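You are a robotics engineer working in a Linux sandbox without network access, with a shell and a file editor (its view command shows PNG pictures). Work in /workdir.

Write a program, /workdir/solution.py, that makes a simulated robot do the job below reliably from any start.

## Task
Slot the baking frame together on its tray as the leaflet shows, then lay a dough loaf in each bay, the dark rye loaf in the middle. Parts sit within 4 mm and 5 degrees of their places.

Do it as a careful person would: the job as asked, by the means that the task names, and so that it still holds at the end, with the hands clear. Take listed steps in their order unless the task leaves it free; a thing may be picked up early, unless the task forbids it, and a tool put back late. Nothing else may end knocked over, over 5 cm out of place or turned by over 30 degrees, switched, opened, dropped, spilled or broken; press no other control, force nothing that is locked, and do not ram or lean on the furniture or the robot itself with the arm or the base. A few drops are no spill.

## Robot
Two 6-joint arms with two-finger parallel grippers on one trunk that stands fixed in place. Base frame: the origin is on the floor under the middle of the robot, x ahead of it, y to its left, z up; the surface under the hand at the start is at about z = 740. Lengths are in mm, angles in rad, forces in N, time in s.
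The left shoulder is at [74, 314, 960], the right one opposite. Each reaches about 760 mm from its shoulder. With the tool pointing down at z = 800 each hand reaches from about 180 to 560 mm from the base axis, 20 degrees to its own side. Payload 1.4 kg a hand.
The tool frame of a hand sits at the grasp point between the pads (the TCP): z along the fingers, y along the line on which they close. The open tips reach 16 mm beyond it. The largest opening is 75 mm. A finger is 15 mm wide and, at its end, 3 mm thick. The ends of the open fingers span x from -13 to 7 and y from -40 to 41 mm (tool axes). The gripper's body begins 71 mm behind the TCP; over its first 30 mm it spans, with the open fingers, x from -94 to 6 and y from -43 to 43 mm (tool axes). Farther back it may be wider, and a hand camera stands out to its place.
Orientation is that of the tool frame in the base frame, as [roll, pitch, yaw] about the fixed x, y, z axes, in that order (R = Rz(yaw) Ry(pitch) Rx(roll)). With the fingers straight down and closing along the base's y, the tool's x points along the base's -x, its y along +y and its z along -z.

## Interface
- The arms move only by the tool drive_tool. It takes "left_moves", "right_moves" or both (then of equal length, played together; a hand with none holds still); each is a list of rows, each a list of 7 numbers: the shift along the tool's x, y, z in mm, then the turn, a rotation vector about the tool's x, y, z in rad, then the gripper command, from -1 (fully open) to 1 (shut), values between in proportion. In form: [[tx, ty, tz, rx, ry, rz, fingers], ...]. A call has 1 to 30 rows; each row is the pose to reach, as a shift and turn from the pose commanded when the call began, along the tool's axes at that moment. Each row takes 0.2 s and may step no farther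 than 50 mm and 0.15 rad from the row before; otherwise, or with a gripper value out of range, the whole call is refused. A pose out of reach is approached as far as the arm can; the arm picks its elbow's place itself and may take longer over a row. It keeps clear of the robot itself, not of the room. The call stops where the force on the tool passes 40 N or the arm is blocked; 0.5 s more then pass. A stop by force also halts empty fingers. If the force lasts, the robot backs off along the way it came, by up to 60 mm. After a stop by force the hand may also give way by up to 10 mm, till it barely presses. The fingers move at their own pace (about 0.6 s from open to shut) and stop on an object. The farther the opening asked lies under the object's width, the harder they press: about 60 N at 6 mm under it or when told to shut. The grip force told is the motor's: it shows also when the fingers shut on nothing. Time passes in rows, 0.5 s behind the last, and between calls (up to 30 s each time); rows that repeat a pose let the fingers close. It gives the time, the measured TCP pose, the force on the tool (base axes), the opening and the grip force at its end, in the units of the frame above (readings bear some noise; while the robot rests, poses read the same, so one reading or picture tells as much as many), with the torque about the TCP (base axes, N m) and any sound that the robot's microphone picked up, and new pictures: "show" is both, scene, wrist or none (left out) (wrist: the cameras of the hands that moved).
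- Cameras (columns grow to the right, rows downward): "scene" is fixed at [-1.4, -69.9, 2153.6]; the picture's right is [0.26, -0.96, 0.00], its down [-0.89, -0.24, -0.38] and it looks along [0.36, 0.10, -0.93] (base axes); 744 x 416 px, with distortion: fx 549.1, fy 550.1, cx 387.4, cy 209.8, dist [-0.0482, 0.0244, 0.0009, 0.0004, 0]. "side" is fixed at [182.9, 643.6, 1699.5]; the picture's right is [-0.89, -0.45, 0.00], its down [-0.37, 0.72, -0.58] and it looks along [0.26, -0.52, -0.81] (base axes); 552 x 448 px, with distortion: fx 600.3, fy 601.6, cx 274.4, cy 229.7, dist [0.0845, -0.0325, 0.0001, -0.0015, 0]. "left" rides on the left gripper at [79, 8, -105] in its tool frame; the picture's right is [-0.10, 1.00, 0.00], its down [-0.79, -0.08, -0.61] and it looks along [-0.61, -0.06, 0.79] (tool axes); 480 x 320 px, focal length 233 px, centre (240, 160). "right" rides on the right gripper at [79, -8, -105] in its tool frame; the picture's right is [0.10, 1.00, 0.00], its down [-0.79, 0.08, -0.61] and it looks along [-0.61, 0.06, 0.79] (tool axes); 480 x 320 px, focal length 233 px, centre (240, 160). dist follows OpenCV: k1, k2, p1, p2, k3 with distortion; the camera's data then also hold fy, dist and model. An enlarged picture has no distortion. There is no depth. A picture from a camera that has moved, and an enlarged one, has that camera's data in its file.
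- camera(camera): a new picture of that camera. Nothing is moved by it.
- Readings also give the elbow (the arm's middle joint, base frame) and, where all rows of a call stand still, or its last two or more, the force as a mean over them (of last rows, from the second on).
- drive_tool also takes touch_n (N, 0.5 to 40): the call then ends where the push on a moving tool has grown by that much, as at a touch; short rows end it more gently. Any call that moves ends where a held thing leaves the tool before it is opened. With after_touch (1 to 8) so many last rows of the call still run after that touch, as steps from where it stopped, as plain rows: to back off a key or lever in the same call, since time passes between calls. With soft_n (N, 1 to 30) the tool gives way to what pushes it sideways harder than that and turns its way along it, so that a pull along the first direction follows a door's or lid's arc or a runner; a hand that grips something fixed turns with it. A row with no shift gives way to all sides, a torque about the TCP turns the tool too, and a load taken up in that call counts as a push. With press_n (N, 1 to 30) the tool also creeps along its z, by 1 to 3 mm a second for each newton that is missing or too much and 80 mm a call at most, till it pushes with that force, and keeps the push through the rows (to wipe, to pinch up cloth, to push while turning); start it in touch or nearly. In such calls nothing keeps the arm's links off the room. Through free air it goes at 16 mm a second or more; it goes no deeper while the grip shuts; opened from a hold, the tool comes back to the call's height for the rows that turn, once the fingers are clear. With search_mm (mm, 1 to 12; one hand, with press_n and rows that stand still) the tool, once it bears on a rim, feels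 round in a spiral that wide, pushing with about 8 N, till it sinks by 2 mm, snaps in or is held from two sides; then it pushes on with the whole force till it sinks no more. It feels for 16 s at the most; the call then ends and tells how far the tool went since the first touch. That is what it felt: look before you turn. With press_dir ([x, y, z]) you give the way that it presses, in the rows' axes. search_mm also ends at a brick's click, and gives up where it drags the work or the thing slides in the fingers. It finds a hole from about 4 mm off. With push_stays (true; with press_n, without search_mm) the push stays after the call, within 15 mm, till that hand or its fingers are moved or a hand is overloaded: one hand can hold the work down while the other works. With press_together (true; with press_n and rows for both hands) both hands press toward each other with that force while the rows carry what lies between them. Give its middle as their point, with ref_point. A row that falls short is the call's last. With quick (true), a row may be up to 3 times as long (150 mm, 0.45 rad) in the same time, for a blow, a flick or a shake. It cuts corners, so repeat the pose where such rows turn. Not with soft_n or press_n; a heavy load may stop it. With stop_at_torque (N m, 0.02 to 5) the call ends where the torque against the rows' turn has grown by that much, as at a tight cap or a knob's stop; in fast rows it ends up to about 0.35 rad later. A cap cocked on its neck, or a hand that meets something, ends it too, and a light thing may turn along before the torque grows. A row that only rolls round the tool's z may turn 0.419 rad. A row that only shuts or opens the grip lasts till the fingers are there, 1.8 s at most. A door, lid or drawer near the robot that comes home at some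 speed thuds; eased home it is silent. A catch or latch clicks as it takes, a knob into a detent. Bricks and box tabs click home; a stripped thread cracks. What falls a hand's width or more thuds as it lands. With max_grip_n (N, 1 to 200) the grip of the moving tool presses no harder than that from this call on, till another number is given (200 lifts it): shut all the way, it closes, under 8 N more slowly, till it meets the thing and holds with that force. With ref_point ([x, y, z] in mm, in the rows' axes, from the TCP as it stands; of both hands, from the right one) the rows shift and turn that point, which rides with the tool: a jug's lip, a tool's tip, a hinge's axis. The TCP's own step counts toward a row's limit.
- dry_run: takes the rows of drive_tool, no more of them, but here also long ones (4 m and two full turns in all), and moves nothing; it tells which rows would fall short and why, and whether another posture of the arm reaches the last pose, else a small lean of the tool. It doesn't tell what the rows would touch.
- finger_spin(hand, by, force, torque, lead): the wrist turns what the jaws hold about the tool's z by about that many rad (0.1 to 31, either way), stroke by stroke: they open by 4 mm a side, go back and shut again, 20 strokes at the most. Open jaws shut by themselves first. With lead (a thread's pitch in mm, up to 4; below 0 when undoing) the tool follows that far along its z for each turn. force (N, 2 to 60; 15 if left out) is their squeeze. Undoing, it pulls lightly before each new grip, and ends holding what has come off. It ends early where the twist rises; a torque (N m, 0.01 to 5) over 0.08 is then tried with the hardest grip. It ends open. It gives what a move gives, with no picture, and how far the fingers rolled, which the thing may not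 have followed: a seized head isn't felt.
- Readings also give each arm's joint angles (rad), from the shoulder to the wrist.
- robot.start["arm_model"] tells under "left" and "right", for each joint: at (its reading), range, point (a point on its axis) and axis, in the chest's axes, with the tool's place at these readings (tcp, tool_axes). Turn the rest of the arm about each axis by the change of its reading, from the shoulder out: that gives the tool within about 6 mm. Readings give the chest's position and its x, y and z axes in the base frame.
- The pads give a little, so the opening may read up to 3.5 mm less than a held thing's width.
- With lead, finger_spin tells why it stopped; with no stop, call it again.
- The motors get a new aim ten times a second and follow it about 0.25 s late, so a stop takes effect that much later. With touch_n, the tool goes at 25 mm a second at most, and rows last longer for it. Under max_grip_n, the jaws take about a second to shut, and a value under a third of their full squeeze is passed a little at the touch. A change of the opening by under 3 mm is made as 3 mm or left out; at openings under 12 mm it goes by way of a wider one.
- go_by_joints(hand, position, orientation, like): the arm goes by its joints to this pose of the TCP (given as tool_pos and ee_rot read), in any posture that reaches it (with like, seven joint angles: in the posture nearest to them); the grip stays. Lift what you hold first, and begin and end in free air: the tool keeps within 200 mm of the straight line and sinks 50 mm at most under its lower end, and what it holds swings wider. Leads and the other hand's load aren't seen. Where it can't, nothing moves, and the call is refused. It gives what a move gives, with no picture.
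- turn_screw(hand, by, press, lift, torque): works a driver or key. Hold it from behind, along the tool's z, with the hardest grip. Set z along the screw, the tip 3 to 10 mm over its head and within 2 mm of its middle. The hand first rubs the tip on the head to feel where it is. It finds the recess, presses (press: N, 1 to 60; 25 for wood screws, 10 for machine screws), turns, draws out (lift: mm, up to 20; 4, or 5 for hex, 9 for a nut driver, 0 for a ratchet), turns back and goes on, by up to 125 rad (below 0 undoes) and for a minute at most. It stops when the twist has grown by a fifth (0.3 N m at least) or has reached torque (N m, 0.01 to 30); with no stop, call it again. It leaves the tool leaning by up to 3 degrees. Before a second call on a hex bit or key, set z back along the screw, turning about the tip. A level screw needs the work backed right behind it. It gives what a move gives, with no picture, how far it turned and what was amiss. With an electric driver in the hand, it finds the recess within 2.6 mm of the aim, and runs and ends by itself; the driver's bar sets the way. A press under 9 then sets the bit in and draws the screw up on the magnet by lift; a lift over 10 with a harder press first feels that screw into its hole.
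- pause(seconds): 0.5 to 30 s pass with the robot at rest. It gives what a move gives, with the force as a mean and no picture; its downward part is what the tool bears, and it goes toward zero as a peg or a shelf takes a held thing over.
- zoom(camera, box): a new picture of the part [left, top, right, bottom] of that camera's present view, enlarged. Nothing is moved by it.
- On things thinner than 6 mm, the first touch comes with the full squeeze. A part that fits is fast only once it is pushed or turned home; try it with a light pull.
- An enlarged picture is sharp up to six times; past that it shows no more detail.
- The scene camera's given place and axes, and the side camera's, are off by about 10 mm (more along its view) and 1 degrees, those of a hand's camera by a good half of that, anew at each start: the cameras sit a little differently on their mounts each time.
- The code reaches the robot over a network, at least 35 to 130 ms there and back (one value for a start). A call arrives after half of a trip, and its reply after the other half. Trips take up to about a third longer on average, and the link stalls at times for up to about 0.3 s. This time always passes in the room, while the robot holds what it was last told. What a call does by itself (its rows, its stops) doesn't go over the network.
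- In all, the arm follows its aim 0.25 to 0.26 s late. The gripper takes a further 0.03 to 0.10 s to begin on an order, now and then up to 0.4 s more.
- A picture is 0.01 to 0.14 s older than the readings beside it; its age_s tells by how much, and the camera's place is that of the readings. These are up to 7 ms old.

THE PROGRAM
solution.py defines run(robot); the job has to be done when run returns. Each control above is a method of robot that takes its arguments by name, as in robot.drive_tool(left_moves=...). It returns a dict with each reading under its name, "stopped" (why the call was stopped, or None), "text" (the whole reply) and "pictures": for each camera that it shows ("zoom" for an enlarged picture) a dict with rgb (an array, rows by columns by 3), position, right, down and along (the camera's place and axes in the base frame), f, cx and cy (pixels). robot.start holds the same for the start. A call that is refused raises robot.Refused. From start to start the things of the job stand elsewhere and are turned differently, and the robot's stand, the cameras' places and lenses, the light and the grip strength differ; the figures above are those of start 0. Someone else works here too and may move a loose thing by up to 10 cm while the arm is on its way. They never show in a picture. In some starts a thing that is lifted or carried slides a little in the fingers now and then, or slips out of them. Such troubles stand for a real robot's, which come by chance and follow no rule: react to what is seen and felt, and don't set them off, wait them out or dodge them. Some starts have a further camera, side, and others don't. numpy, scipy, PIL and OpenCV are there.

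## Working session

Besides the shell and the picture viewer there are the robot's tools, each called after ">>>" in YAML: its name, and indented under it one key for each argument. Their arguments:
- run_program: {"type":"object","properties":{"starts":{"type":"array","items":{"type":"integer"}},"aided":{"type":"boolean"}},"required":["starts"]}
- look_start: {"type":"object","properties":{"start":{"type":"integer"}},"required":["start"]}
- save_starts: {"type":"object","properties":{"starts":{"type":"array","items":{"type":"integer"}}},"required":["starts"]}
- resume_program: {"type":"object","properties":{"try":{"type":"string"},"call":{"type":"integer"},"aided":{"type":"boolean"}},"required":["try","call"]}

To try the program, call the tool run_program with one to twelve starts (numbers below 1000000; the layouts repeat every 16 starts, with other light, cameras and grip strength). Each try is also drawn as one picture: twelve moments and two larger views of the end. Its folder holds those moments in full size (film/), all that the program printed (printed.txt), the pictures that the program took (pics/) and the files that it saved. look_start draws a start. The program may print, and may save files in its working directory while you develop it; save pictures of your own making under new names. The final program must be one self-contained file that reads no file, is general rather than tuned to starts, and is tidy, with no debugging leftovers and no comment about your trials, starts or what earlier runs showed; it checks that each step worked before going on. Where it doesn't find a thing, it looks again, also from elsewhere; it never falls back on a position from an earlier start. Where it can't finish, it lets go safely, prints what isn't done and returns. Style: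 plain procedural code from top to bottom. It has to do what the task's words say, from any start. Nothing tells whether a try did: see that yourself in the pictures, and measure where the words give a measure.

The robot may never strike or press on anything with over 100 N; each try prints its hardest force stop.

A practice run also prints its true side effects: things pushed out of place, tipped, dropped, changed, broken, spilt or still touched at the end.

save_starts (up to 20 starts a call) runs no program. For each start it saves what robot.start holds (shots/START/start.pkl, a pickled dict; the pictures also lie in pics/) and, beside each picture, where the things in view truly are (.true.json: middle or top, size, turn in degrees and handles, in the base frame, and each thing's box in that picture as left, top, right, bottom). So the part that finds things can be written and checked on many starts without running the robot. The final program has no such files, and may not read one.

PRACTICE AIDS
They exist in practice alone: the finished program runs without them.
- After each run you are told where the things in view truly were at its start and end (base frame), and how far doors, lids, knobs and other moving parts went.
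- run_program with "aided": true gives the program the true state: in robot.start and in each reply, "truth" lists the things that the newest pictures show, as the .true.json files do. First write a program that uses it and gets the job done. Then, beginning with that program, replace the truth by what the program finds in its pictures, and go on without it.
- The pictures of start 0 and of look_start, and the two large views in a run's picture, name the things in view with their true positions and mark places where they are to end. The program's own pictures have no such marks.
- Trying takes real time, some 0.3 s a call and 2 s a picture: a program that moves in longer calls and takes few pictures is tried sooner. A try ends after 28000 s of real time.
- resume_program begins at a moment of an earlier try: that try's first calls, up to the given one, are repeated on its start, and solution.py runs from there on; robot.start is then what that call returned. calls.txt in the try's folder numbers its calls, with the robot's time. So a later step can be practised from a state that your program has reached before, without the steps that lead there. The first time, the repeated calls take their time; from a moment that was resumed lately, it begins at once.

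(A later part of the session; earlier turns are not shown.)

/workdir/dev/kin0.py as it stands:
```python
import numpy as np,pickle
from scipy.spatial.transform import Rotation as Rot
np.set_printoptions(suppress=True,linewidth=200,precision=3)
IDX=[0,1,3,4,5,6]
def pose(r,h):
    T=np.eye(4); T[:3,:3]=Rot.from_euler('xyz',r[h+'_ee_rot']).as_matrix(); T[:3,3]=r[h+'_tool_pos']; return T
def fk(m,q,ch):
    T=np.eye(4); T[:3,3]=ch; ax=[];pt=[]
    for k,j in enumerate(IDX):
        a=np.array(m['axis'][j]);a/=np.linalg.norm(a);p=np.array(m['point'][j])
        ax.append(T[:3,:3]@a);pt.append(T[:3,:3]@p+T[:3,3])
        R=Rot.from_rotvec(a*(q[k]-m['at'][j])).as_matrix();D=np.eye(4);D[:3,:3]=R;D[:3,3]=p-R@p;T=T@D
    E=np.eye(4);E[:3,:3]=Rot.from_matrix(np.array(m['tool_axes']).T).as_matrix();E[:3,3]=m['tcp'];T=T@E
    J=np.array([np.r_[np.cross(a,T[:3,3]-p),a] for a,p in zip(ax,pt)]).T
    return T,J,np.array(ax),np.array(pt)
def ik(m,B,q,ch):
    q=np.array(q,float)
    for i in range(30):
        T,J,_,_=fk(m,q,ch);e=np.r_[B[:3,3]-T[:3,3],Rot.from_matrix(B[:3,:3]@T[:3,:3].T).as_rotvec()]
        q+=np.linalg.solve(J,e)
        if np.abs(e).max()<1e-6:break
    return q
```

View /workdir/v/a.png

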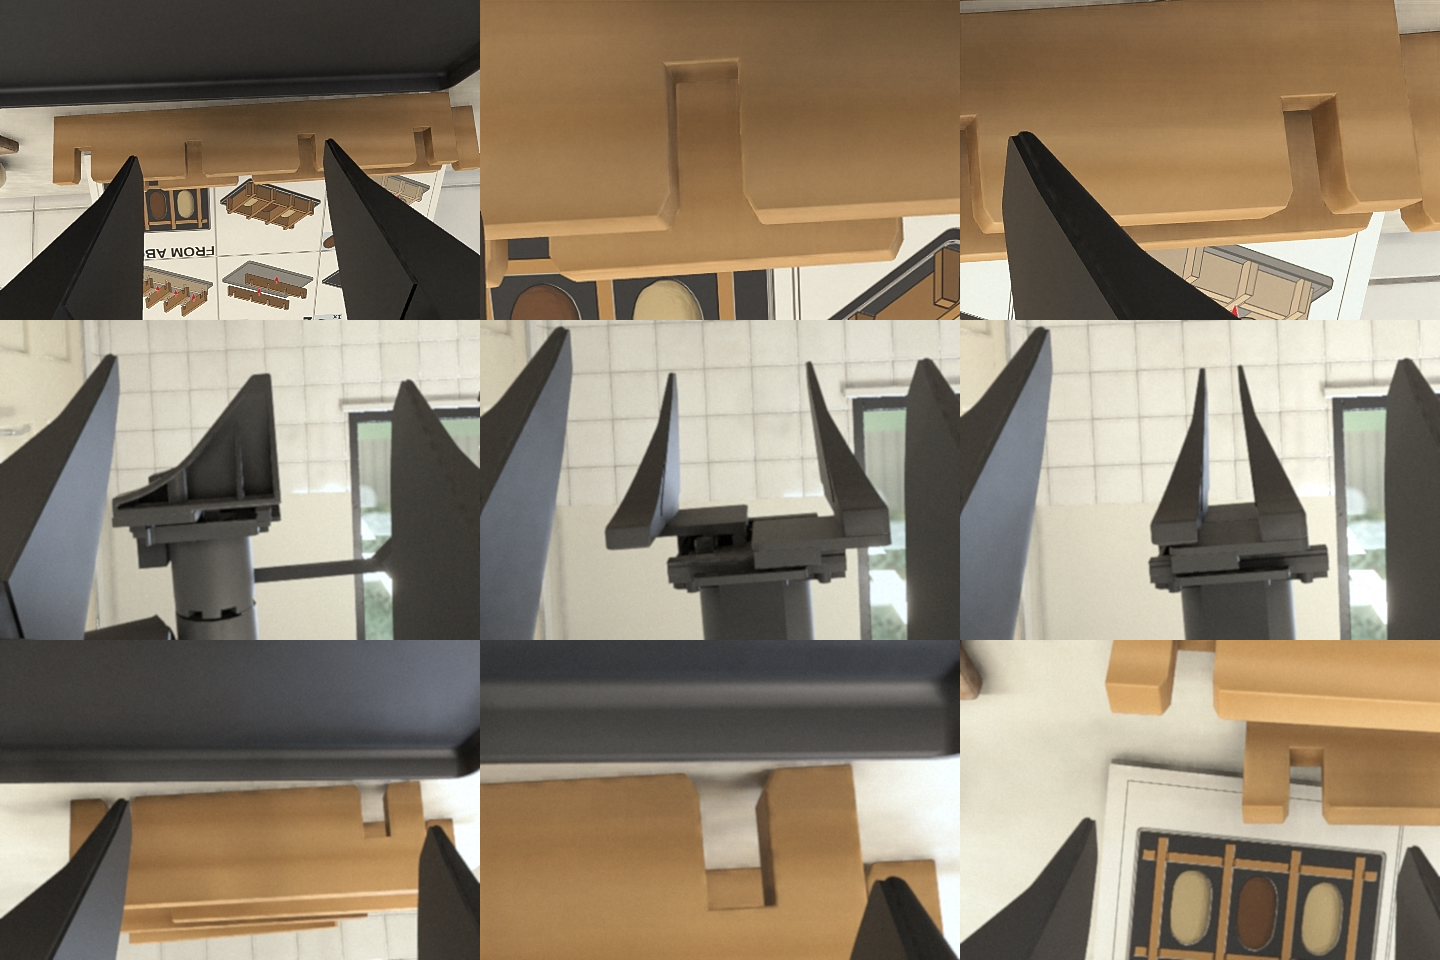

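>>> save_starts:
  starts: [16,17,18,19,20,21,22,23,24,25,26,27,28,29,30,31,1000,5003,70006,900009]

```text
shots/16: start.pkl, pics/000_scene.true.json, pics/000_right.true.json, pics/000_left.true.json, pics/000_side.true.json
shots/17: start.pkl, pics/000_scene.true.json, pics/000_right.true.json, pics/000_left.true.json, pics/000_side.true.json
shots/18: start.pkl, pics/000_scene.true.json, pics/000_right.true.json, pics/000_left.true.json, pics/000_side.true.json
shots/19: start.pkl, pics/000_scene.true.json, pics/000_right.true.json, pics/000_left.true.json, pics/000_side.true.json
shots/20: start.pkl, pics/000_scene.true.json, pics/000_right.true.json, pics/000_left.true.json, pics/000_side.true.json
shots/21: start.pkl, pics/000_scene.true.json, pics/000_right.true.json, pics/000_left.true.json, pics/000_side.true.json
shots/22: start.pkl, pics/000_scene.true.json, pics/000_right.true.json, pics/000_left.true.json, pics/000_side.true.json
shots/23: start.pkl, pics/000_scene.true.json, pics/000_right.true.json, pics/000_left.true.json, pics/000_side.true.json
shots/24: start.pkl, pics/000_scene.true.json, pics/000_right.true.json, pics/000_left.true.json, pics/000_side.true.json
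shots/25: start.pkl, pics/000_scene.true.json, pics/000_right.true.json, pics/000_left.true.json, pics/000_side.true.json
shots/26: start.pkl, pics/000_scene.true.json, pics/000_right.true.json, pics/000_left.true.json, pics/000_side.true.json
shots/27: start.pkl, pics/000_scene.true.json, pics/000_right.true.json, pics/000_left.true.json, pics/000_side.true.json
shots/28: start.pkl, pics/000_scene.true.json, pics/000_right.true.json, pics/000_left.true.json, pics/000_side.true.json
shots/29: start.pkl, pics/000_scene.true.json, pics/000_right.true.json, pics/000_left.true.json, pics/000_side.true.json
shots/30: start.pkl, pics/000_scene.true.json, pics/000_right.true.json, pics/000_left.true.json, pics/000_side.true.json
shots/31: start.pkl, pics/000_scene.true.json, pics/000_right.true.json, pics/000_left.true.json, pics/000_side.true.json
shots/1000: start.pkl, pics/000_scene.true.json, pics/000_right.true.json, pics/000_left.true.json, pics/000_side.true.json
shots/5003: start.pkl, pics/000_scene.true.json, pics/000_right.true.json, pics/000_left.true.json, pics/000_side.true.json
shots/70006: start.pkl, pics/000_scene.true.json, pics/000_right.true.json, pics/000_left.true.json, pics/000_side.true.json
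shots/900009: start.pkl, pics/000_scene.true.json, pics/000_right.true.json, pics/000_left.true.json, pics/000_side.true.json
```

```bash
cd /workdir; python3 - <<'E'
import pickle,cv2,numpy as np,os,json,sys
sys.path.insert(0,'dev')
from kin0 import *
S=sorted(int(s) for s in os.listdir('shots'))
for s in S[14:]:
    d=pickle.load(open(f'shots/{s}/start.pkl','rb'));p=d['pictures']
    T=pose(d,'left');t=json.load(open(f'shots/{s}/pics/000_scene.true.json'))['things']
    print(s,len(p),p['scene']['position'],p['scene']['f'],p['left']['f'],T[:3,:3].T@(p['left']['position']-T[:3,3]),T[:3,:3].T@p['left']['along'],t[0]['centre'],len(t))
ims=[cv2.resize(cv2.imread(f'shots/{s}/pics/000_scene.png'),(372,208),interpolation=cv2.INTER_AREA) for s in S[16:]]
cv2.imwrite('v/a.png',np.vstack([np.hstack(ims[i:i+4]) for i in range(0,20,4)]))
ims=[cv2.resize(cv2.imread(f'shots/{s}/pics/000_right.png'),(360,240),interpolation=cv2.INTER_AREA) for s in S[16:28]]
cv2.imwrite('v/b.png',np.vstack([np.hstack(ims[i:i+4]) for i in range(0,12,4)]))
E
```

```text
14 4 [ 133.5  101.3 2134.1] 549.1 232.6 [  78.998    8.316 -104.657] [-0.609 -0.06   0.791] [424.0, 68.0, 748.0] 11
15 4 [ 164.    90.5 1816.2] 548.4 232.6 [  80.562    8.029 -105.103] [-0.608 -0.06   0.791] [430.0, -109.0, 748.0] 11
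16 4 [ 422.2    4.6 1894.8] 466.9 232.6 [  78.6      8.493 -104.859] [-0.61  -0.059  0.791] [451.0, 9.0, 748.0] 11
17 4 [  82.1  127.2 2137.8] 549.1 232.6 [  80.406    7.977 -104.855] [-0.609 -0.062  0.791] [383.0, -108.0, 748.0] 11
18 4 [ 219.9  172.1 1840.8] 488.8 232.6 [  79.762    6.945 -105.226] [-0.61  -0.059  0.79 ] [434.0, 7.0, 748.0] 11
19 4 [ -70.2 -113.  2137.2] 549.1 232.6 [  79.394    9.013 -105.05 ] [-0.61 -0.06  0.79] [378.0, -137.0, 748.0] 11
20 4 [  89.    86.4 1809.7] 549.1 232.6 [  78.16     8.617 -105.214] [-0.609 -0.059  0.791] [310.0, -40.0, 748.0] 12
21 4 [ 223.2 -159.  1777.8] 375.2 232.6 [  80.1      6.962 -105.095] [-0.608 -0.059  0.791] [415.0, -20.0, 748.0] 11
22 4 [ 152.5 -161.6 1843.5] 449.0 232.6 [  78.267    7.62  -105.009] [-0.609 -0.06   0.791] [464.0, -71.0, 748.0] 11
23 4 [ 218.6   76.5 1875.6] 407.5 232.6 [  80.673    7.349 -104.979] [-0.609 -0.06   0.791] [373.0, -34.0, 748.0] 11
24 4 [ 512.3  -92.8 2207.2] 460.0 232.6 [  78.034    8.674 -104.87 ] [-0.609 -0.061  0.791] [410.0, 50.0, 748.0] 11
25 4 [ 233.4  133.3 1803. ] 498.9 232.6 [  78.392    8.885 -104.99 ] [-0.61  -0.059  0.79 ] [492.0, 57.0, 748.0] 11
26 4 [  98.7  243.7 2164.2] 549.1 232.6 [  77.769    7.519 -105.227] [-0.61  -0.061  0.79 ] [369.0, -30.0, 748.0] 11
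27 4 [  35.6 -212.3 1800. ] 428.9 232.6 [  79.596    6.258 -105.119] [-0.61 -0.06  0.79] [307.0, -78.0, 748.0] 12
28 4 [ 227.4  -54.2 1863.7] 532.0 232.6 [  78.112    8.436 -104.905] [-0.607 -0.061  0.792] [478.0, -84.0, 748.0] 11
29 4 [ 634.9  -97.  1803.2] 471.5 232.6 [  77.231    6.281 -103.903] [-0.607 -0.057  0.792] [314.0, -106.0, 748.0] 12
30 4 [ 577.6   79.9 1861.8] 486.8 232.6 [  78.547    8.207 -104.942] [-0.609 -0.058  0.792] [424.0, 68.0, 748.0] 11
31 4 [ 564.6 -119.4 1858.1] 346.2 232.6 [  80.441    7.452 -104.861] [-0.61 -0.06  0.79] [430.0, -109.0, 748.0] 11
1000 4 [ 663.2   -0.6 1843.4] 392.8 232.6 [  78.52     8.662 -105.123] [-0.609 -0.059  0.791] [410.0, 50.0, 748.0] 11
5003 4 [ -43.4 -303.9 2130. ] 549.1 232.6 [  80.025    8.543 -105.067] [-0.609 -0.058  0.791] [307.0, -78.0, 748.0] 12
70006 4 [ 206.9  -68.9 1870.4] 529.9 232.6 [  80.674    7.947 -103.224] [-0.61  -0.059  0.79 ] [464.0, -71.0, 748.0] 11
900009 4 [ 147.1   24.6 1833. ] 549.1 232.6 [  78.423    6.848 -105.122] [-0.61  -0.061  0.79 ] [492.0, 57.0, 748.0] 11
```

View /workdir/v/a.png

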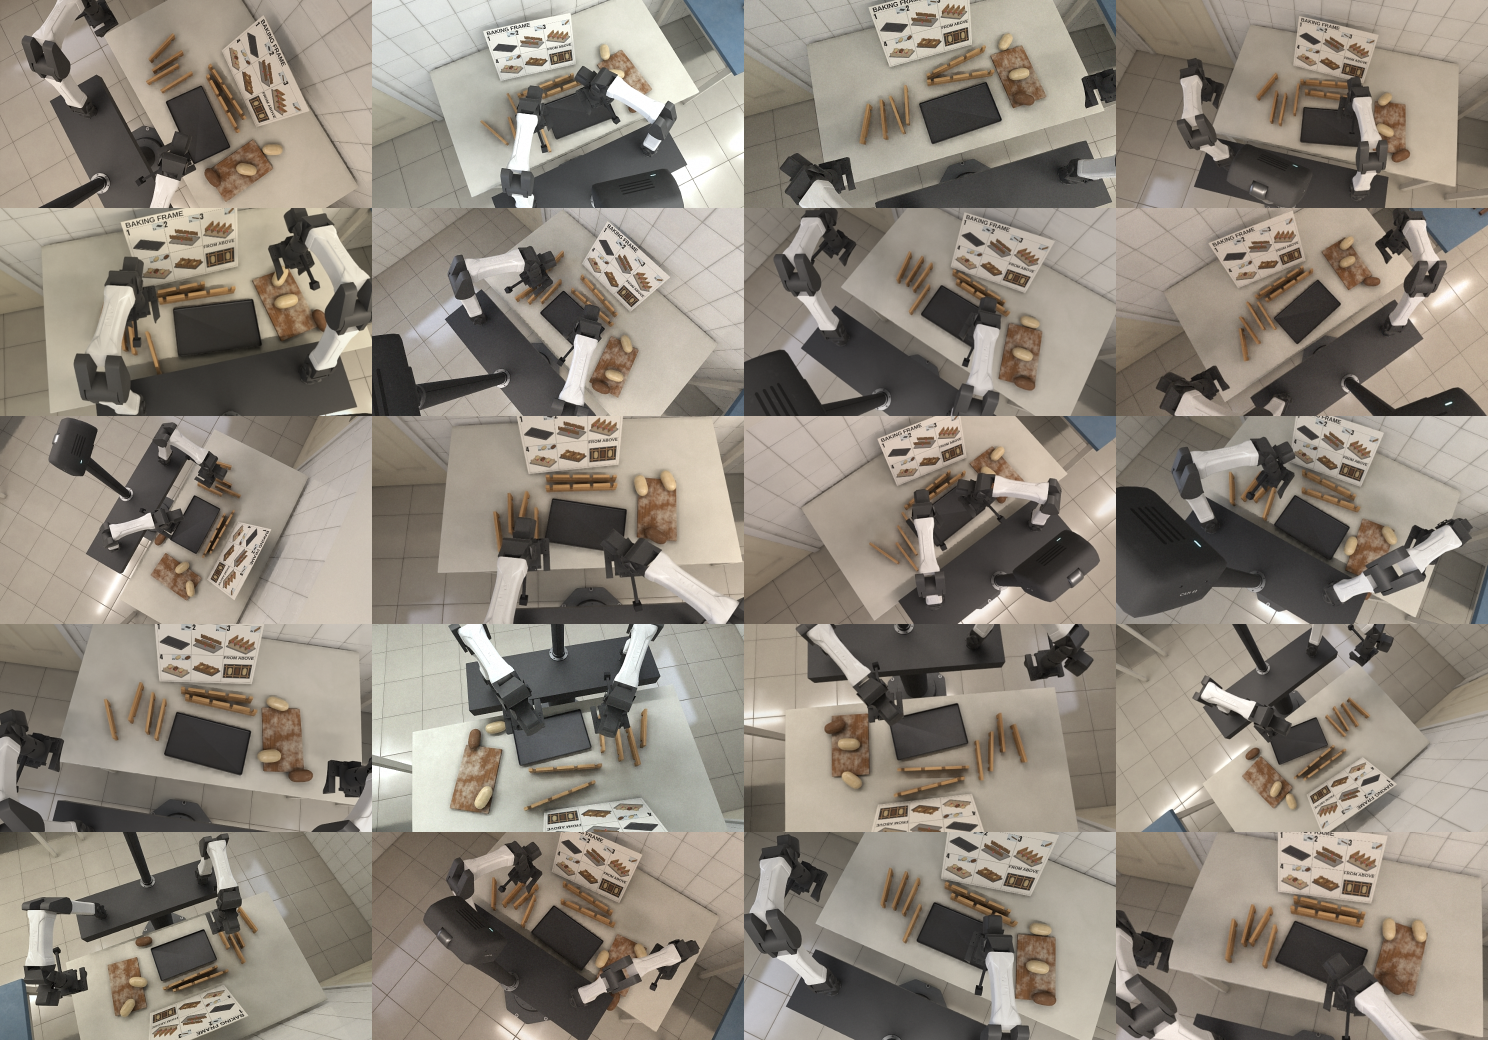

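View /workdir/v/b.png

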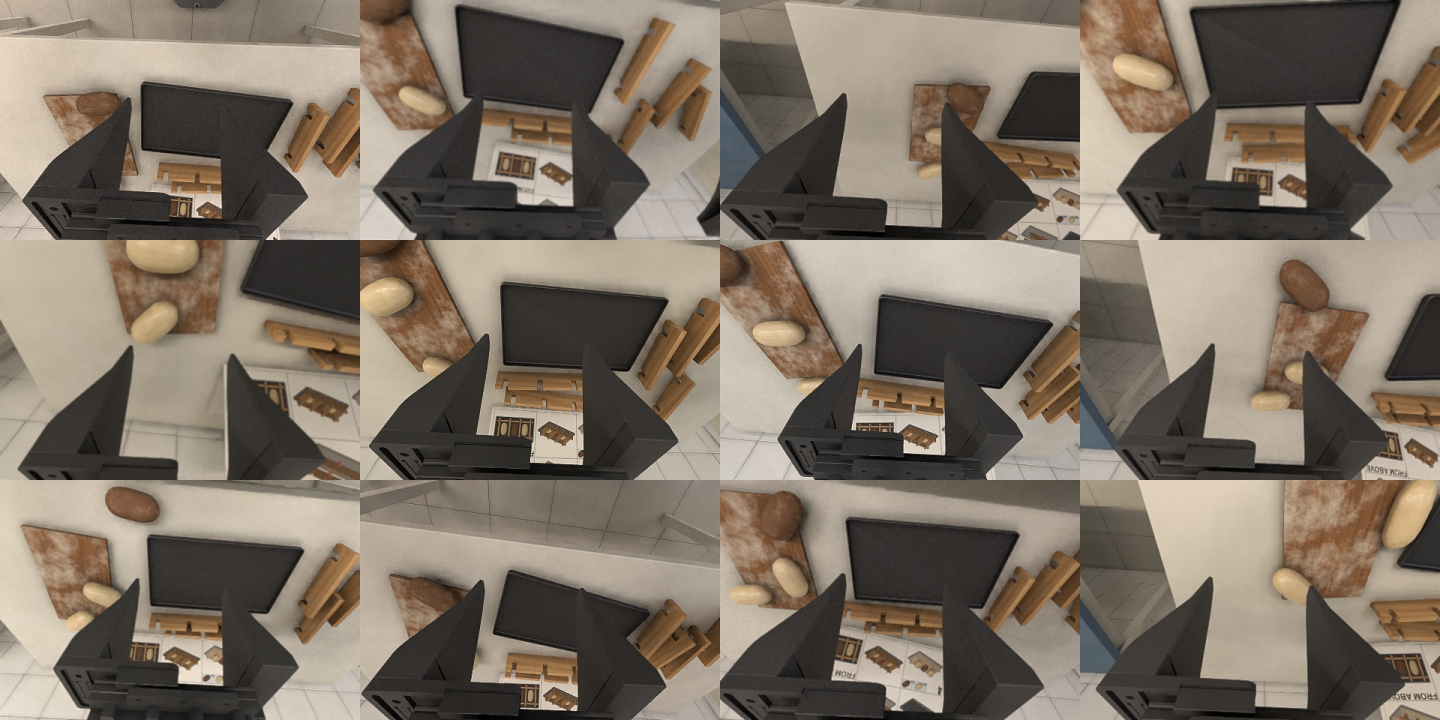

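```bash
cd /workdir
cat > dev/p1.py <<'E'
"""Slots the baking frame together on its tray and lays a loaf in each bay.

Edge models of the tray, the boards, the loaves and the fingers are fitted to the pictures. That tells
where the things are, where each hand truly is, and how a part lies in the fingers. Units: mm and rad.
"""
import itertools

import cv2
import numpy as np
from scipy.spatial.transform import Rotation

HANDS = ("left", "right")
DEG = np.pi / 180
UP = np.array([0.0, 0.0, 1.0])
TABLE = 740.0
TRAY_SIZE = (334.0, 197.0, 16.0)
TRAY_FLOOR = 4.0
LOAF_SIZE = (98.0, 52.0, 38.0)
PLANK_SIZE = (280.0, 170.0, 12.0)
THICK, HEIGHT = 12.0, 55.0
LENGTH = {"long": 312.0, "cross": 175.0}
SLOTS = {"long": (-132.0, -44.0, 44.0, 132.0), "cross": (-63.5, 63.5)}
SLOT_WIDTH, SLOT_DEPTH, LEAD_WIDTH, LEAD_DEPTH = 13.0, 28.0, 2.5, 5.0
OPEN = 75.0


# ---------------------------------------------------------------- frames

def turn(vector):
    return cv2.Rodrigues(np.asarray(vector, float))[0]


def turn_vector(R):
    return Rotation.from_matrix(R).as_rotvec()


def frame(place=(0, 0, 0), R=np.eye(3)):
    T = np.eye(4)
    T[:3, :3], T[:3, 3] = R, place
    return T


def upright(x, y, z, yaw):
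    return frame((x, y, z), turn(UP * yaw))


def inverse(T):
    return frame(-T[:3, :3].T @ T[:3, 3], T[:3, :3].T)


def apply(T, points):
    return np.asarray(points, float) @ T[:3, :3].T + T[:3, 3]


def nudge(T, step):
    """T after a shift and a turn along its own axes."""
    return T @ frame(step[:3], turn(step[3:]))


def step_between(A, B):
    D = inverse(A) @ B
    return np.r_[D[:3, 3], turn_vector(D[:3, :3])]


def yaw_of(T):
    return np.arctan2(T[1, 0], T[0, 0])


def unit(v):
    return v / np.maximum(np.linalg.norm(v, axis=-1, keepdims=True), 1e-9)


def spread(shift, angle):
    """Covariance of a pose from its deviations in mm and degrees, one for all axes or one each."""
    return np.diag(np.r_[np.ones(3) * shift, np.ones(3) * angle * DEG] ** 2)


def node(T, cov, parent=None, **more):
    """A pose that pictures can correct: a thing, a camera or a hand. T is relative to the parent."""
    return dict(T=T, cov=cov, parent=parent, **more)


def lineage(n):
    return [] if n is None else [n] + lineage(n["parent"])


def placed(n):
    return n["T"] if n["parent"] is None else placed(n["parent"]) @ n["T"]


# ---------------------------------------------------------------- shapes

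def box(xs, ys, zs):
    return np.array(list(itertools.product(xs, ys, zs)), float)


def faces_of(blocks):
    """The six outward planes (normal, offset) of each eight-cornered block."""
    blocks = np.asarray(blocks, float).reshape(-1, 8, 3)
    quads = blocks[:, [[0, 1, 3, 2], [4, 5, 7, 6], [0, 1, 5, 4], [2, 3, 7, 6], [0, 2, 6, 4], [1, 3, 7, 5]]]
    normals = unit(np.cross(quads[:, :, 2] - quads[:, :, 0], quads[:, :, 3] - quads[:, :, 1]))
    normals *= np.sign(np.sum(normals * (quads.mean(2) - blocks.mean(1)[:, None]), 2))[..., None]
    return normals, np.einsum("bfk,bck->bfc", normals, blocks).max(2)


def edge_samples(edges, spacing=3.0):
    """Rows of (point, direction, the normals of both faces) along the edges (start, end, normal, normal)."""
    rows = []
    for a, b, first, second in np.array(edges, float):
        count = max(1, round(np.linalg.norm(b - a) / spacing) - 1)
        rows += [(a + (b - a) * (k + 1) / (count + 1), unit(b - a), first, second) for k in range(count)]
    return np.array(rows)


def board_shape(kind):
    """A standing board along x, with its origin under its middle; a cross board has its slots below."""
    half, w, t = LENGTH[kind] / 2, SLOT_WIDTH / 2, THICK / 2
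    outline = [(half, 0), (-half, 0), (-half, HEIGHT)]
    for x in SLOTS[kind]:
        flank = [(w + LEAD_WIDTH, HEIGHT), (w, HEIGHT - LEAD_DEPTH), (w, HEIGHT - SLOT_DEPTH)]
        outline += [(x - a, z) for a, z in flank] + [(x + a, z) for a, z in flank[::-1]]
    outline = np.array([(x, 0, z) for x, z in outline + [(half, HEIGHT)]], float)
    cuts = [-half] + [x + s * w for x in SLOTS[kind] for s in (-1, 1)] + [half]
    blocks = np.array([box((-half, half), (-t, t), (0, HEIGHT - SLOT_DEPTH))]
                      + [box(xs, (-t, t), (HEIGHT - SLOT_DEPTH, HEIGHT)) for xs in zip(cuts[::2], cuts[1::2])])
    if kind == "cross":
        outline, blocks = outline[::-1] * (1, 1, -1) + UP * HEIGHT, blocks * (1, 1, -1) + UP * HEIGHT
    side = np.array([0.0, 1.0, 0.0])
    following = np.roll(outline, -1, 0)
    normals = unit(np.cross(following - outline, side))
    edges = []
    for a, b, normal, before in zip(outline, following, normals, np.roll(normals, 1, 0)):
        edges += [(a + s * t * side, b + s * t * side, normal, s * side) for s in (-1, 1)]
        if before @ (b - a) < 0:
            edges.append((a - t * side, a + t * side, normal, before))
    return dict(edges=edge_samples(edges), blocks=blocks, colour="wood")


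def tray_shape():
    a, b, h = TRAY_SIZE[0] / 2, TRAY_SIZE[1] / 2, TRAY_SIZE[2]
    edges, blocks = [], [box((-a + 2, a - 2), (-b + 2, b - 2), (0, TRAY_FLOOR - 1))]
    for s in (-1, 1):
        for z, normal in ((0, -UP), (h, UP)):
            edges += [((s * a, 10 - b, z), (s * a, b - 10, z), (s, 0, 0), normal),
                      ((10 - a, s * b, z), (a - 10, s * b, z), (0, s, 0), normal)]
        blocks += [box((s * (a - 4), s * (a - 2)), (-b + 2, b - 2), (0, h)), box((-a + 2, a - 2), (s * (b - 4), s * (b - 2)), (0, h))]
    return dict(edges=edge_samples(edges), blocks=np.array(blocks), colour="dark")


SHAPES = {"long": board_shape("long"), "cross": board_shape("cross"), "tray": tray_shape()}
E
cat > dev/p2.py <<'E'


# ---------------------------------------------------------------- pictures

def colour_cast(rgb):
    """Gains that make the room's pale surfaces grey."""
    pixels = rgb.reshape(-1, 3)[::7].astype(float) + 1
    pixels = pixels[(pixels.min(1) > np.percentile(pixels.min(1), 60)) & (pixels.max(1) < 254)]
    return np.median(pixels.mean(1, keepdims=True) / pixels, 0) if len(pixels) else np.ones(3)


def camera_pose(picture):
    axes = np.array([picture["right"], picture["down"], picture["along"]]).T
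    return frame(picture["position"], Rotation.from_matrix(axes).as_matrix())


def make_view(picture, camera, screens=()):
    """A picture with the node of its camera, and the robot's own blocks that may hide things in it."""
    image = cv2.GaussianBlur(picture["rgb"].astype(np.float32), (0, 0), 0.7) * camera["gains"].astype(np.float32)
    return dict(image=image, camera=camera, f=picture["f"], screens=list(screens),
                centre=np.array([picture["cx"], picture["cy"]]) - 0.5)


def project(view, points):
    P = apply(inverse(placed(view["camera"])), points)
    return P[..., :2] / np.maximum(P[..., 2:], 1.0) * view["f"] + view["centre"], P[..., 2]


def in_picture(view, pixels, margin=4):
    size = np.array(view["image"].shape[1::-1])
    return np.all((pixels >= margin) & (pixels <= size - 1 - margin), -1)


def read_pixels(image, pixels):
    grid = np.ascontiguousarray(pixels.reshape(pixels.shape[0], -1, 2), np.float32)
    values = cv2.remap(image, grid, None, cv2.INTER_LINEAR, borderMode=cv2.BORDER_REPLICATE)
    return values.reshape(pixels.shape[:-1] + image.shape[2:])


def ramp(x, zero, one):
    return np.clip((x - zero) / (one - zero), 0, 1)


def warmth(rgb):
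    return np.log((rgb[..., 0] + 12) / (rgb[..., 2] + 12))


def brightness(rgb):
    return np.log(rgb[..., 0] + rgb[..., 1] + rgb[..., 2] + 30)


def likeness(colour, rgb):
    """Grows by about one from the surroundings to a thing of that colour."""
    if colour == "dark":
        return -brightness(rgb) - 0.5 * ramp(warmth(rgb), 0.15, 0.5)
    return ramp(warmth(rgb), 0.15, 0.5)


def hidden(points, eye, blocks):
    """Which points have one of the blocks between them and the eye."""
    result = np.zeros(len(points), bool)
    rays = eye - points
    for block, normals, offsets in zip(blocks, *faces_of(blocks)):
        middle = block.mean(0)
        near = np.linalg.norm(np.cross(unit(rays), eye - middle), axis=1) < np.linalg.norm(block - middle, axis=1).max()
        which = np.flatnonzero(near & ~result)
        rate = rays[which] @ normals.T + 1e-9
        cut = (offsets - points[which] @ normals.T) / rate
        result[which] = np.where(rate < 0, cut, 0).max(1, initial=0) < np.where(rate > 0, cut, 1).min(1, initial=1)
    return result


def blocks_of(things):
    return [b for thing in things for b in apply(placed(thing), thing["shape"]["blocks"])]


def visible_edges(view, thing, blocks):
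    """Edge samples of a thing in a view: points on it, their outward image normals, and which are outline."""
    T, eye = placed(thing), placed(view["camera"])[:3, 3]
    local_eye = apply(inverse(T), eye)
    shape = thing["shape"]
    points, along, first, second = (shape["edges"] if "edges" in shape else round_outline(shape, local_eye)).swapaxes(0, 1)
    sight = unit(local_eye - points)
    facing = np.stack([np.sum(first * sight, 1), np.sum(second * sight, 1)])
    outline = facing.min(0) < 0.03
    pixels, depth = project(view, apply(T, points))
    keep = (facing.max(0) > 0) & (depth > 25) & in_picture(view, pixels)
    if shape["colour"] != "wood":
        keep &= facing.min(0) <= 0
    else:
        keep &= (facing.min(0) <= 0) | (facing.min(0) > 0.12)
    keep[keep] = ~hidden(apply(T, (points + 0.4 * (first + second) + 1.5 * sight)[keep]), eye, blocks)
    tangent = project(view, apply(T, points + along))[0] - pixels
    normals = unit(tangent[:, ::-1] * (1, -1))
    outward = project(view, apply(T, points + 0.5 * (first + second)))[0] - pixels
    normals *= np.where(np.sum(normals * outward, 1) < 0, -1, 1)[:, None]
    weight = np.minimum(1, np.linalg.norm(tangent, axis=1) / 2)
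    return dict(view=view, thing=thing, points=points[keep], normals=normals[keep], outline=outline[keep],
                weight=weight[keep])


def sightings(views, things, others):
    """The edges of the things in each of the views; the others only hide them."""
    blocks = blocks_of(things + others)
    found = [visible_edges(v, t, np.array(blocks + v["screens"]).reshape(-1, 8, 3)) for v in views for t in things]
    return [s for s in found if len(s["points"]) >= 3]


def pixel_rates(seen, free):
    """Pixels of the edge samples, and how they move with a nudge of each free node."""
    view = seen["view"]
    X = apply(placed(seen["thing"]), seen["points"])
    pixels, depth = project(view, X)
    axes = placed(view["camera"])[:3, :3].T
    rate = (view["f"] * axes[:2] - (pixels - view["centre"])[..., None] * axes[2]) / np.maximum(depth, 1)[:, None, None]
    J = np.zeros((len(X), 2, 6 * len(free)))
    for k, n in enumerate(free):
        sign = any(n is m for m in lineage(seen["thing"])) - any(n is m for m in lineage(view["camera"]))
        if sign:
            T = placed(n)
            J[..., 6 * k:6 * k + 3] = sign * rate @ T[:3, :3]
            J[..., 6 * k + 3:6 * k + 6] = sign * np.cross((X - T[:3, 3])[:, None], rate) @ T[:3, :3]
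    return pixels, J


def match_edges(seen, pixels, reach):
    """For each sample, how far along its normal the picture's edge lies, and how clear that edge is."""
    normals, colour = seen["normals"], seen["thing"]["shape"]["colour"]
    steps = np.arange(-reach - 3, reach + 3.1, 0.5)
    line = pixels[:, None] + normals[:, None] * steps[:, None]
    tangent = (normals[:, ::-1] * (1, -1))[:, None]
    profile = sum(read_pixels(seen["view"]["image"], line + k * tangent) for k in (-1.5, 0, 1.5)) / 3
    slope = np.linalg.norm(profile[:, 6:-4] - profile[:, 4:-6], axis=2) / (profile[:, 5:-5].mean((1, 2))[:, None] + 40)
    like = likeness(colour, profile)
    inside, outside = like[:, 1:-11], like[:, 11:-1]
    gate = ramp(inside - outside, 0.1, 0.4) * seen["outline"][:, None]
    if colour != "dark":
        gate = np.maximum(gate, 0.4 * ramp(np.where(seen["outline"][:, None], inside, np.minimum(inside, outside)), 0.5, 0.8))
    before, here, after = slope[:, :-2], slope[:, 1:-1], slope[:, 2:]
    clear = gate * ramp(here, 0.025, 0.09) * ((here >= before) & (here > after))
    best = np.argmax(clear * np.sqrt(here) * np.exp(-0.7 * (steps[6:-6] / reach) ** 2), 1)
    before, here, after, clear = (a[np.arange(len(best)), best] for a in (before, here, after, clear))
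    return steps[6:-6][best] + 0.25 * np.clip((after - before) / np.maximum(2 * here - before - after, 1e-6), -1, 1), clear


def joint_cov(free):
    cov = np.zeros((6 * len(free), 6 * len(free)))
    for k, n in enumerate(free):
        cov[6 * k:6 * k + 6, 6 * k:6 * k + 6] = n["cov"]
    return cov


def coarse_fit(views, things, others, free, offset):
    """Searches the free nodes' uncertainty for the poses whose outlines best part the colours."""
    rng = np.random.default_rng(0)
    root = np.linalg.cholesky(joint_cov(free))
    terms = []
    for seen in sightings(views, things, others):
        pixels, J = pixel_rates(seen, free)
        pick = np.flatnonzero(seen["outline"])
        pick = pick[::1 + len(pick) // 60]
        if len(pick) and J.any():
            like = likeness(seen["thing"]["shape"]["colour"], seen["view"]["image"]).astype(np.float32)
            weight = seen["weight"][pick] * np.sqrt(seen["outline"].sum() / len(pick))
            terms.append((like, pixels[pick], seen["normals"][pick], J[pick] @ root, weight))
    centre = -np.linalg.solve(root, offset)
    best = np.stack([centre, 0 * centre])
    for count, width, gap in ((3000, 1.3, 6), (1200, 0.5, 5), (900, 0.25, 3.5), (700, 0.12, 2.5), (500, 0.05, 2)):
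        trials = np.vstack([best, best[rng.integers(len(best), size=count)] + width * rng.normal(size=(count, len(root)))])
        score = -0.5 * np.sum((trials - centre) ** 2, 1)
        for like, pixels, normals, J, weight in terms:
            moved = pixels + (trials @ J.reshape(-1, len(root)).T).reshape(len(trials), -1, 2)
            drop = read_pixels(like, moved - gap * normals) - read_pixels(like, moved + gap * normals)
            score += np.clip(drop, -0.3, 0.8) @ weight
        best = trials[np.argsort(-score)[:count // 60]]
    return root @ best[0]


def fit(views, things, free, others=(), coarse=(), reaches=(5, 4, 3, 2, 2)):
    """Moves the free nodes so that the things' edges lie on the pictures' edges.

    Each thing gets "shown" (how much of its outline is in view) and "matched" (the share of it that was found).
    Returns the covariance of the free nodes.
    """
    others, priors = list(others), [n["T"] for n in free]
    for _ in range(2 if coarse else 0):
        offset = np.concatenate([step_between(T, n["T"]) for c in coarse for T, n in zip(priors, free) if n is c])
        for n, step in zip(coarse, coarse_fit(views, things, others, coarse, offset).reshape(-1, 6)):
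            n["T"] = nudge(n["T"], step)
    prior_info = np.linalg.inv(joint_cov(free))
    info = prior_info
    for reach in reaches:
        matches = []
        for seen in sightings(views, things, others):
            pixels = pixel_rates(seen, [])[0]
            shift, clear = match_edges(seen, pixels, reach)
            matches.append((seen, pixels + seen["normals"] * shift[:, None], clear))
        for _ in range(3):
            info = prior_info.copy()
            pull = -prior_info @ np.array([step_between(T, n["T"]) for T, n in zip(priors, free)]).ravel()
            for seen, target, clear in matches:
                pixels, J = pixel_rates(seen, free)
                seen["miss"] = np.sum((target - pixels) * seen["normals"], 1)
                rows = np.einsum("nk,nkd->nd", seen["normals"], J)
                weight = seen["weight"] * clear ** 2 / (1 + (seen["miss"] / (0.35 * reach)) ** 2) ** 1.5
                info += rows.T @ (rows * weight[:, None])
                pull += rows.T @ (weight * seen["miss"])
            for n, step in zip(free, np.linalg.solve(info, pull).reshape(-1, 6)):
                n["T"] = nudge(n["T"], step)
    for thing in things:
        own = [(s["weight"] * s["outline"], (clear > 0.2) & (abs(s["miss"]) < 1.3)) for s, _, clear in matches if s["thing"] is thing]
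        thing["shown"] = sum(w.sum() for w, _ in own)
        thing["matched"] = sum(w @ good for w, good in own) / max(thing["shown"], 1e-6)
    DEBUG(views, matches)  #DEV
    return np.linalg.inv(info)
E
cat > dev/dbg.py <<'E'
import pickle,sys,time
np.set_printoptions(suppress=True,linewidth=200,precision=2)
LAST={}
def DEBUG(views,matches): LAST['v']=views; LAST['m']=matches
def draw(view,matches=None,k=2):
    im=cv2.resize(np.clip(view['image'],0,255).astype(np.uint8)[:,:,::-1],None,fx=k,fy=k,interpolation=cv2.INTER_CUBIC).copy()
    for s,t,c in (matches if matches is not None else LAST['m']):
        if s['view'] is not view: continue
        p=(pixel_rates(s,[])[0]+.5)*k-.5
        for a,m,cc,o in zip(p,s['miss'],c,s['outline']):
            col=((0,255,0) if o else (255,255,0)) if cc>.2 and abs(m)<1.3 else ((0,0,255) if o else (255,0,255))
            cv2.circle(im,(int(round(a[0]*16)),int(round(a[1]*16))),12,col,-1,cv2.LINE_AA,4)
    return im
def sheet(ims,cols,path,w=None):
    if w: ims=[cv2.resize(i,(w,int(i.shape[0]*w/i.shape[1])),interpolation=cv2.INTER_AREA) for i in ims]
    H=max(i.shape[0] for i in ims);W=max(i.shape[1] for i in ims);rows=(len(ims)+cols-1)//cols
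    o=np.zeros((rows*H,cols*W,3),np.uint8)
    for k,i in enumerate(ims): o[k//cols*H:k//cols*H+i.shape[0],k%cols*W:k%cols*W+i.shape[1]]=i if i.ndim==3 else i[...,None]
    cv2.imwrite(path,o)
def fmt(T): return '(%.1f %.1f %.1f) yaw %.2f tilt %.1f %.1f'%(*T[:3,3],yaw_of(T)/DEG,T[2,0]/DEG,T[2,1]/DEG)
def fs(s): return '[%.1f %.1f %.1f | %.2f %.2f %.2f]'%(*s[:3],*(np.array(s[3:])/DEG))
E
cat > dev/lib.py <<'E'
import glob
for _f in sorted(glob.glob('/workdir/dev/p[0-9].py'))+['/workdir/dev/dbg.py']: exec(compile(open(_f).read(),_f,'exec'))
KIND={'frame baking tray':'tray','long frame side':'long','frame cross board':'cross','rye dough loaf':'rye','white dough loaf':'white','floured loaf board':'plank'}
def rpose(r,h): return frame(r[h+'_tool_pos'],Rotation.from_euler('xyz',r[h+'_ee_rot']).as_matrix())
E
cat > dev/a2.py <<'E'
from lib import *
L=pickle.load(open('runs/004_start0/log.pkl','rb'));s=L[0]['r']
things=[node(upright(*t['centre'][:2],TABLE,t['yaw']*DEG),spread((.5,.5,.01),(.01,.01,.4)),kind=KIND[t['name']],shape=SHAPES[KIND[t['name']]]) for t in s['truth'] if KIND.get(t['name']) in ('tray','long','cross')]
cams={c:node(camera_pose(s['pictures'][c]),spread((10,10,20),1),gains=colour_cast(s['pictures'][c]['rgb'])) for c in('scene','side')}
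views=[make_view(e['r']['pictures']['zoom'],cams[e['cam']]) for e in L[80:]]
t0=time.time()
for c in cams:
    v=[x for x in views if x['camera'] is cams[c] and x['f']<2100]
    fit(v,things,[cams[c]],coarse=[cams[c]]); print(c,fs(step_between(camera_pose(s['pictures'][c]),cams[c]['T'])),time.time()-t0)
C=fit(views,things,list(cams.values())+things,reaches=(8,6,4,3,3,3))
for c in cams: print(c,fs(step_between(camera_pose(s['pictures'][c]),cams[c]['T'])),time.time()-t0)
for t in things: print(t['kind'],fmt(t['T']),t['shown'],t['matched'])
sheet([draw(views[i]) for i in (0,2,3,6)],2,'v/a.png',800)
pickle.dump((things,cams),open('v/map0.pkl','wb'))
E
python3 dev/a2.py
```

```text
scene [-9.4 14.2 2.7 | 1.10 0.33 -0.82] 0.4167442321777344
side [-6.0 -6.5 10.9 | -0.61 0.58 0.05] 0.8741500377655029
scene [10.9 -14.3 5.1 | 0.06 -0.41 -0.42] 2.063663959503174
side [-1.1 -5.3 7.6 | -0.54 0.37 0.10] 2.0638253688812256
tray (451.2 8.8 740.0) yaw -95.30 tilt 0.0 -0.0 801.7016448578839 0.6048284363254455
long (605.0 34.5 740.0) yaw -92.03 tilt 0.0 0.0 884.3041787154339 0.9641493266642395
long (651.4 73.5 740.0) yaw -87.60 tilt 0.0 0.0 699.5721877199694 0.9320589108333921
cross (464.5 235.7 740.0) yaw 1.85 tilt -0.0 -0.0 497.0620179599833 0.992426481328126
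cross (425.5 304.3 740.0) yaw 0.01 tilt -0.0 0.0 301.04845789491327 0.9029945689171569
cross (476.4 346.5 740.0) yaw 3.88 tilt -0.0 0.0 233.9303738452399 0.9359027914423228
cross (485.9 422.7 740.0) yaw 18.12 tilt -0.0 0.0 199.48130364166434 0.6767760323731921
```

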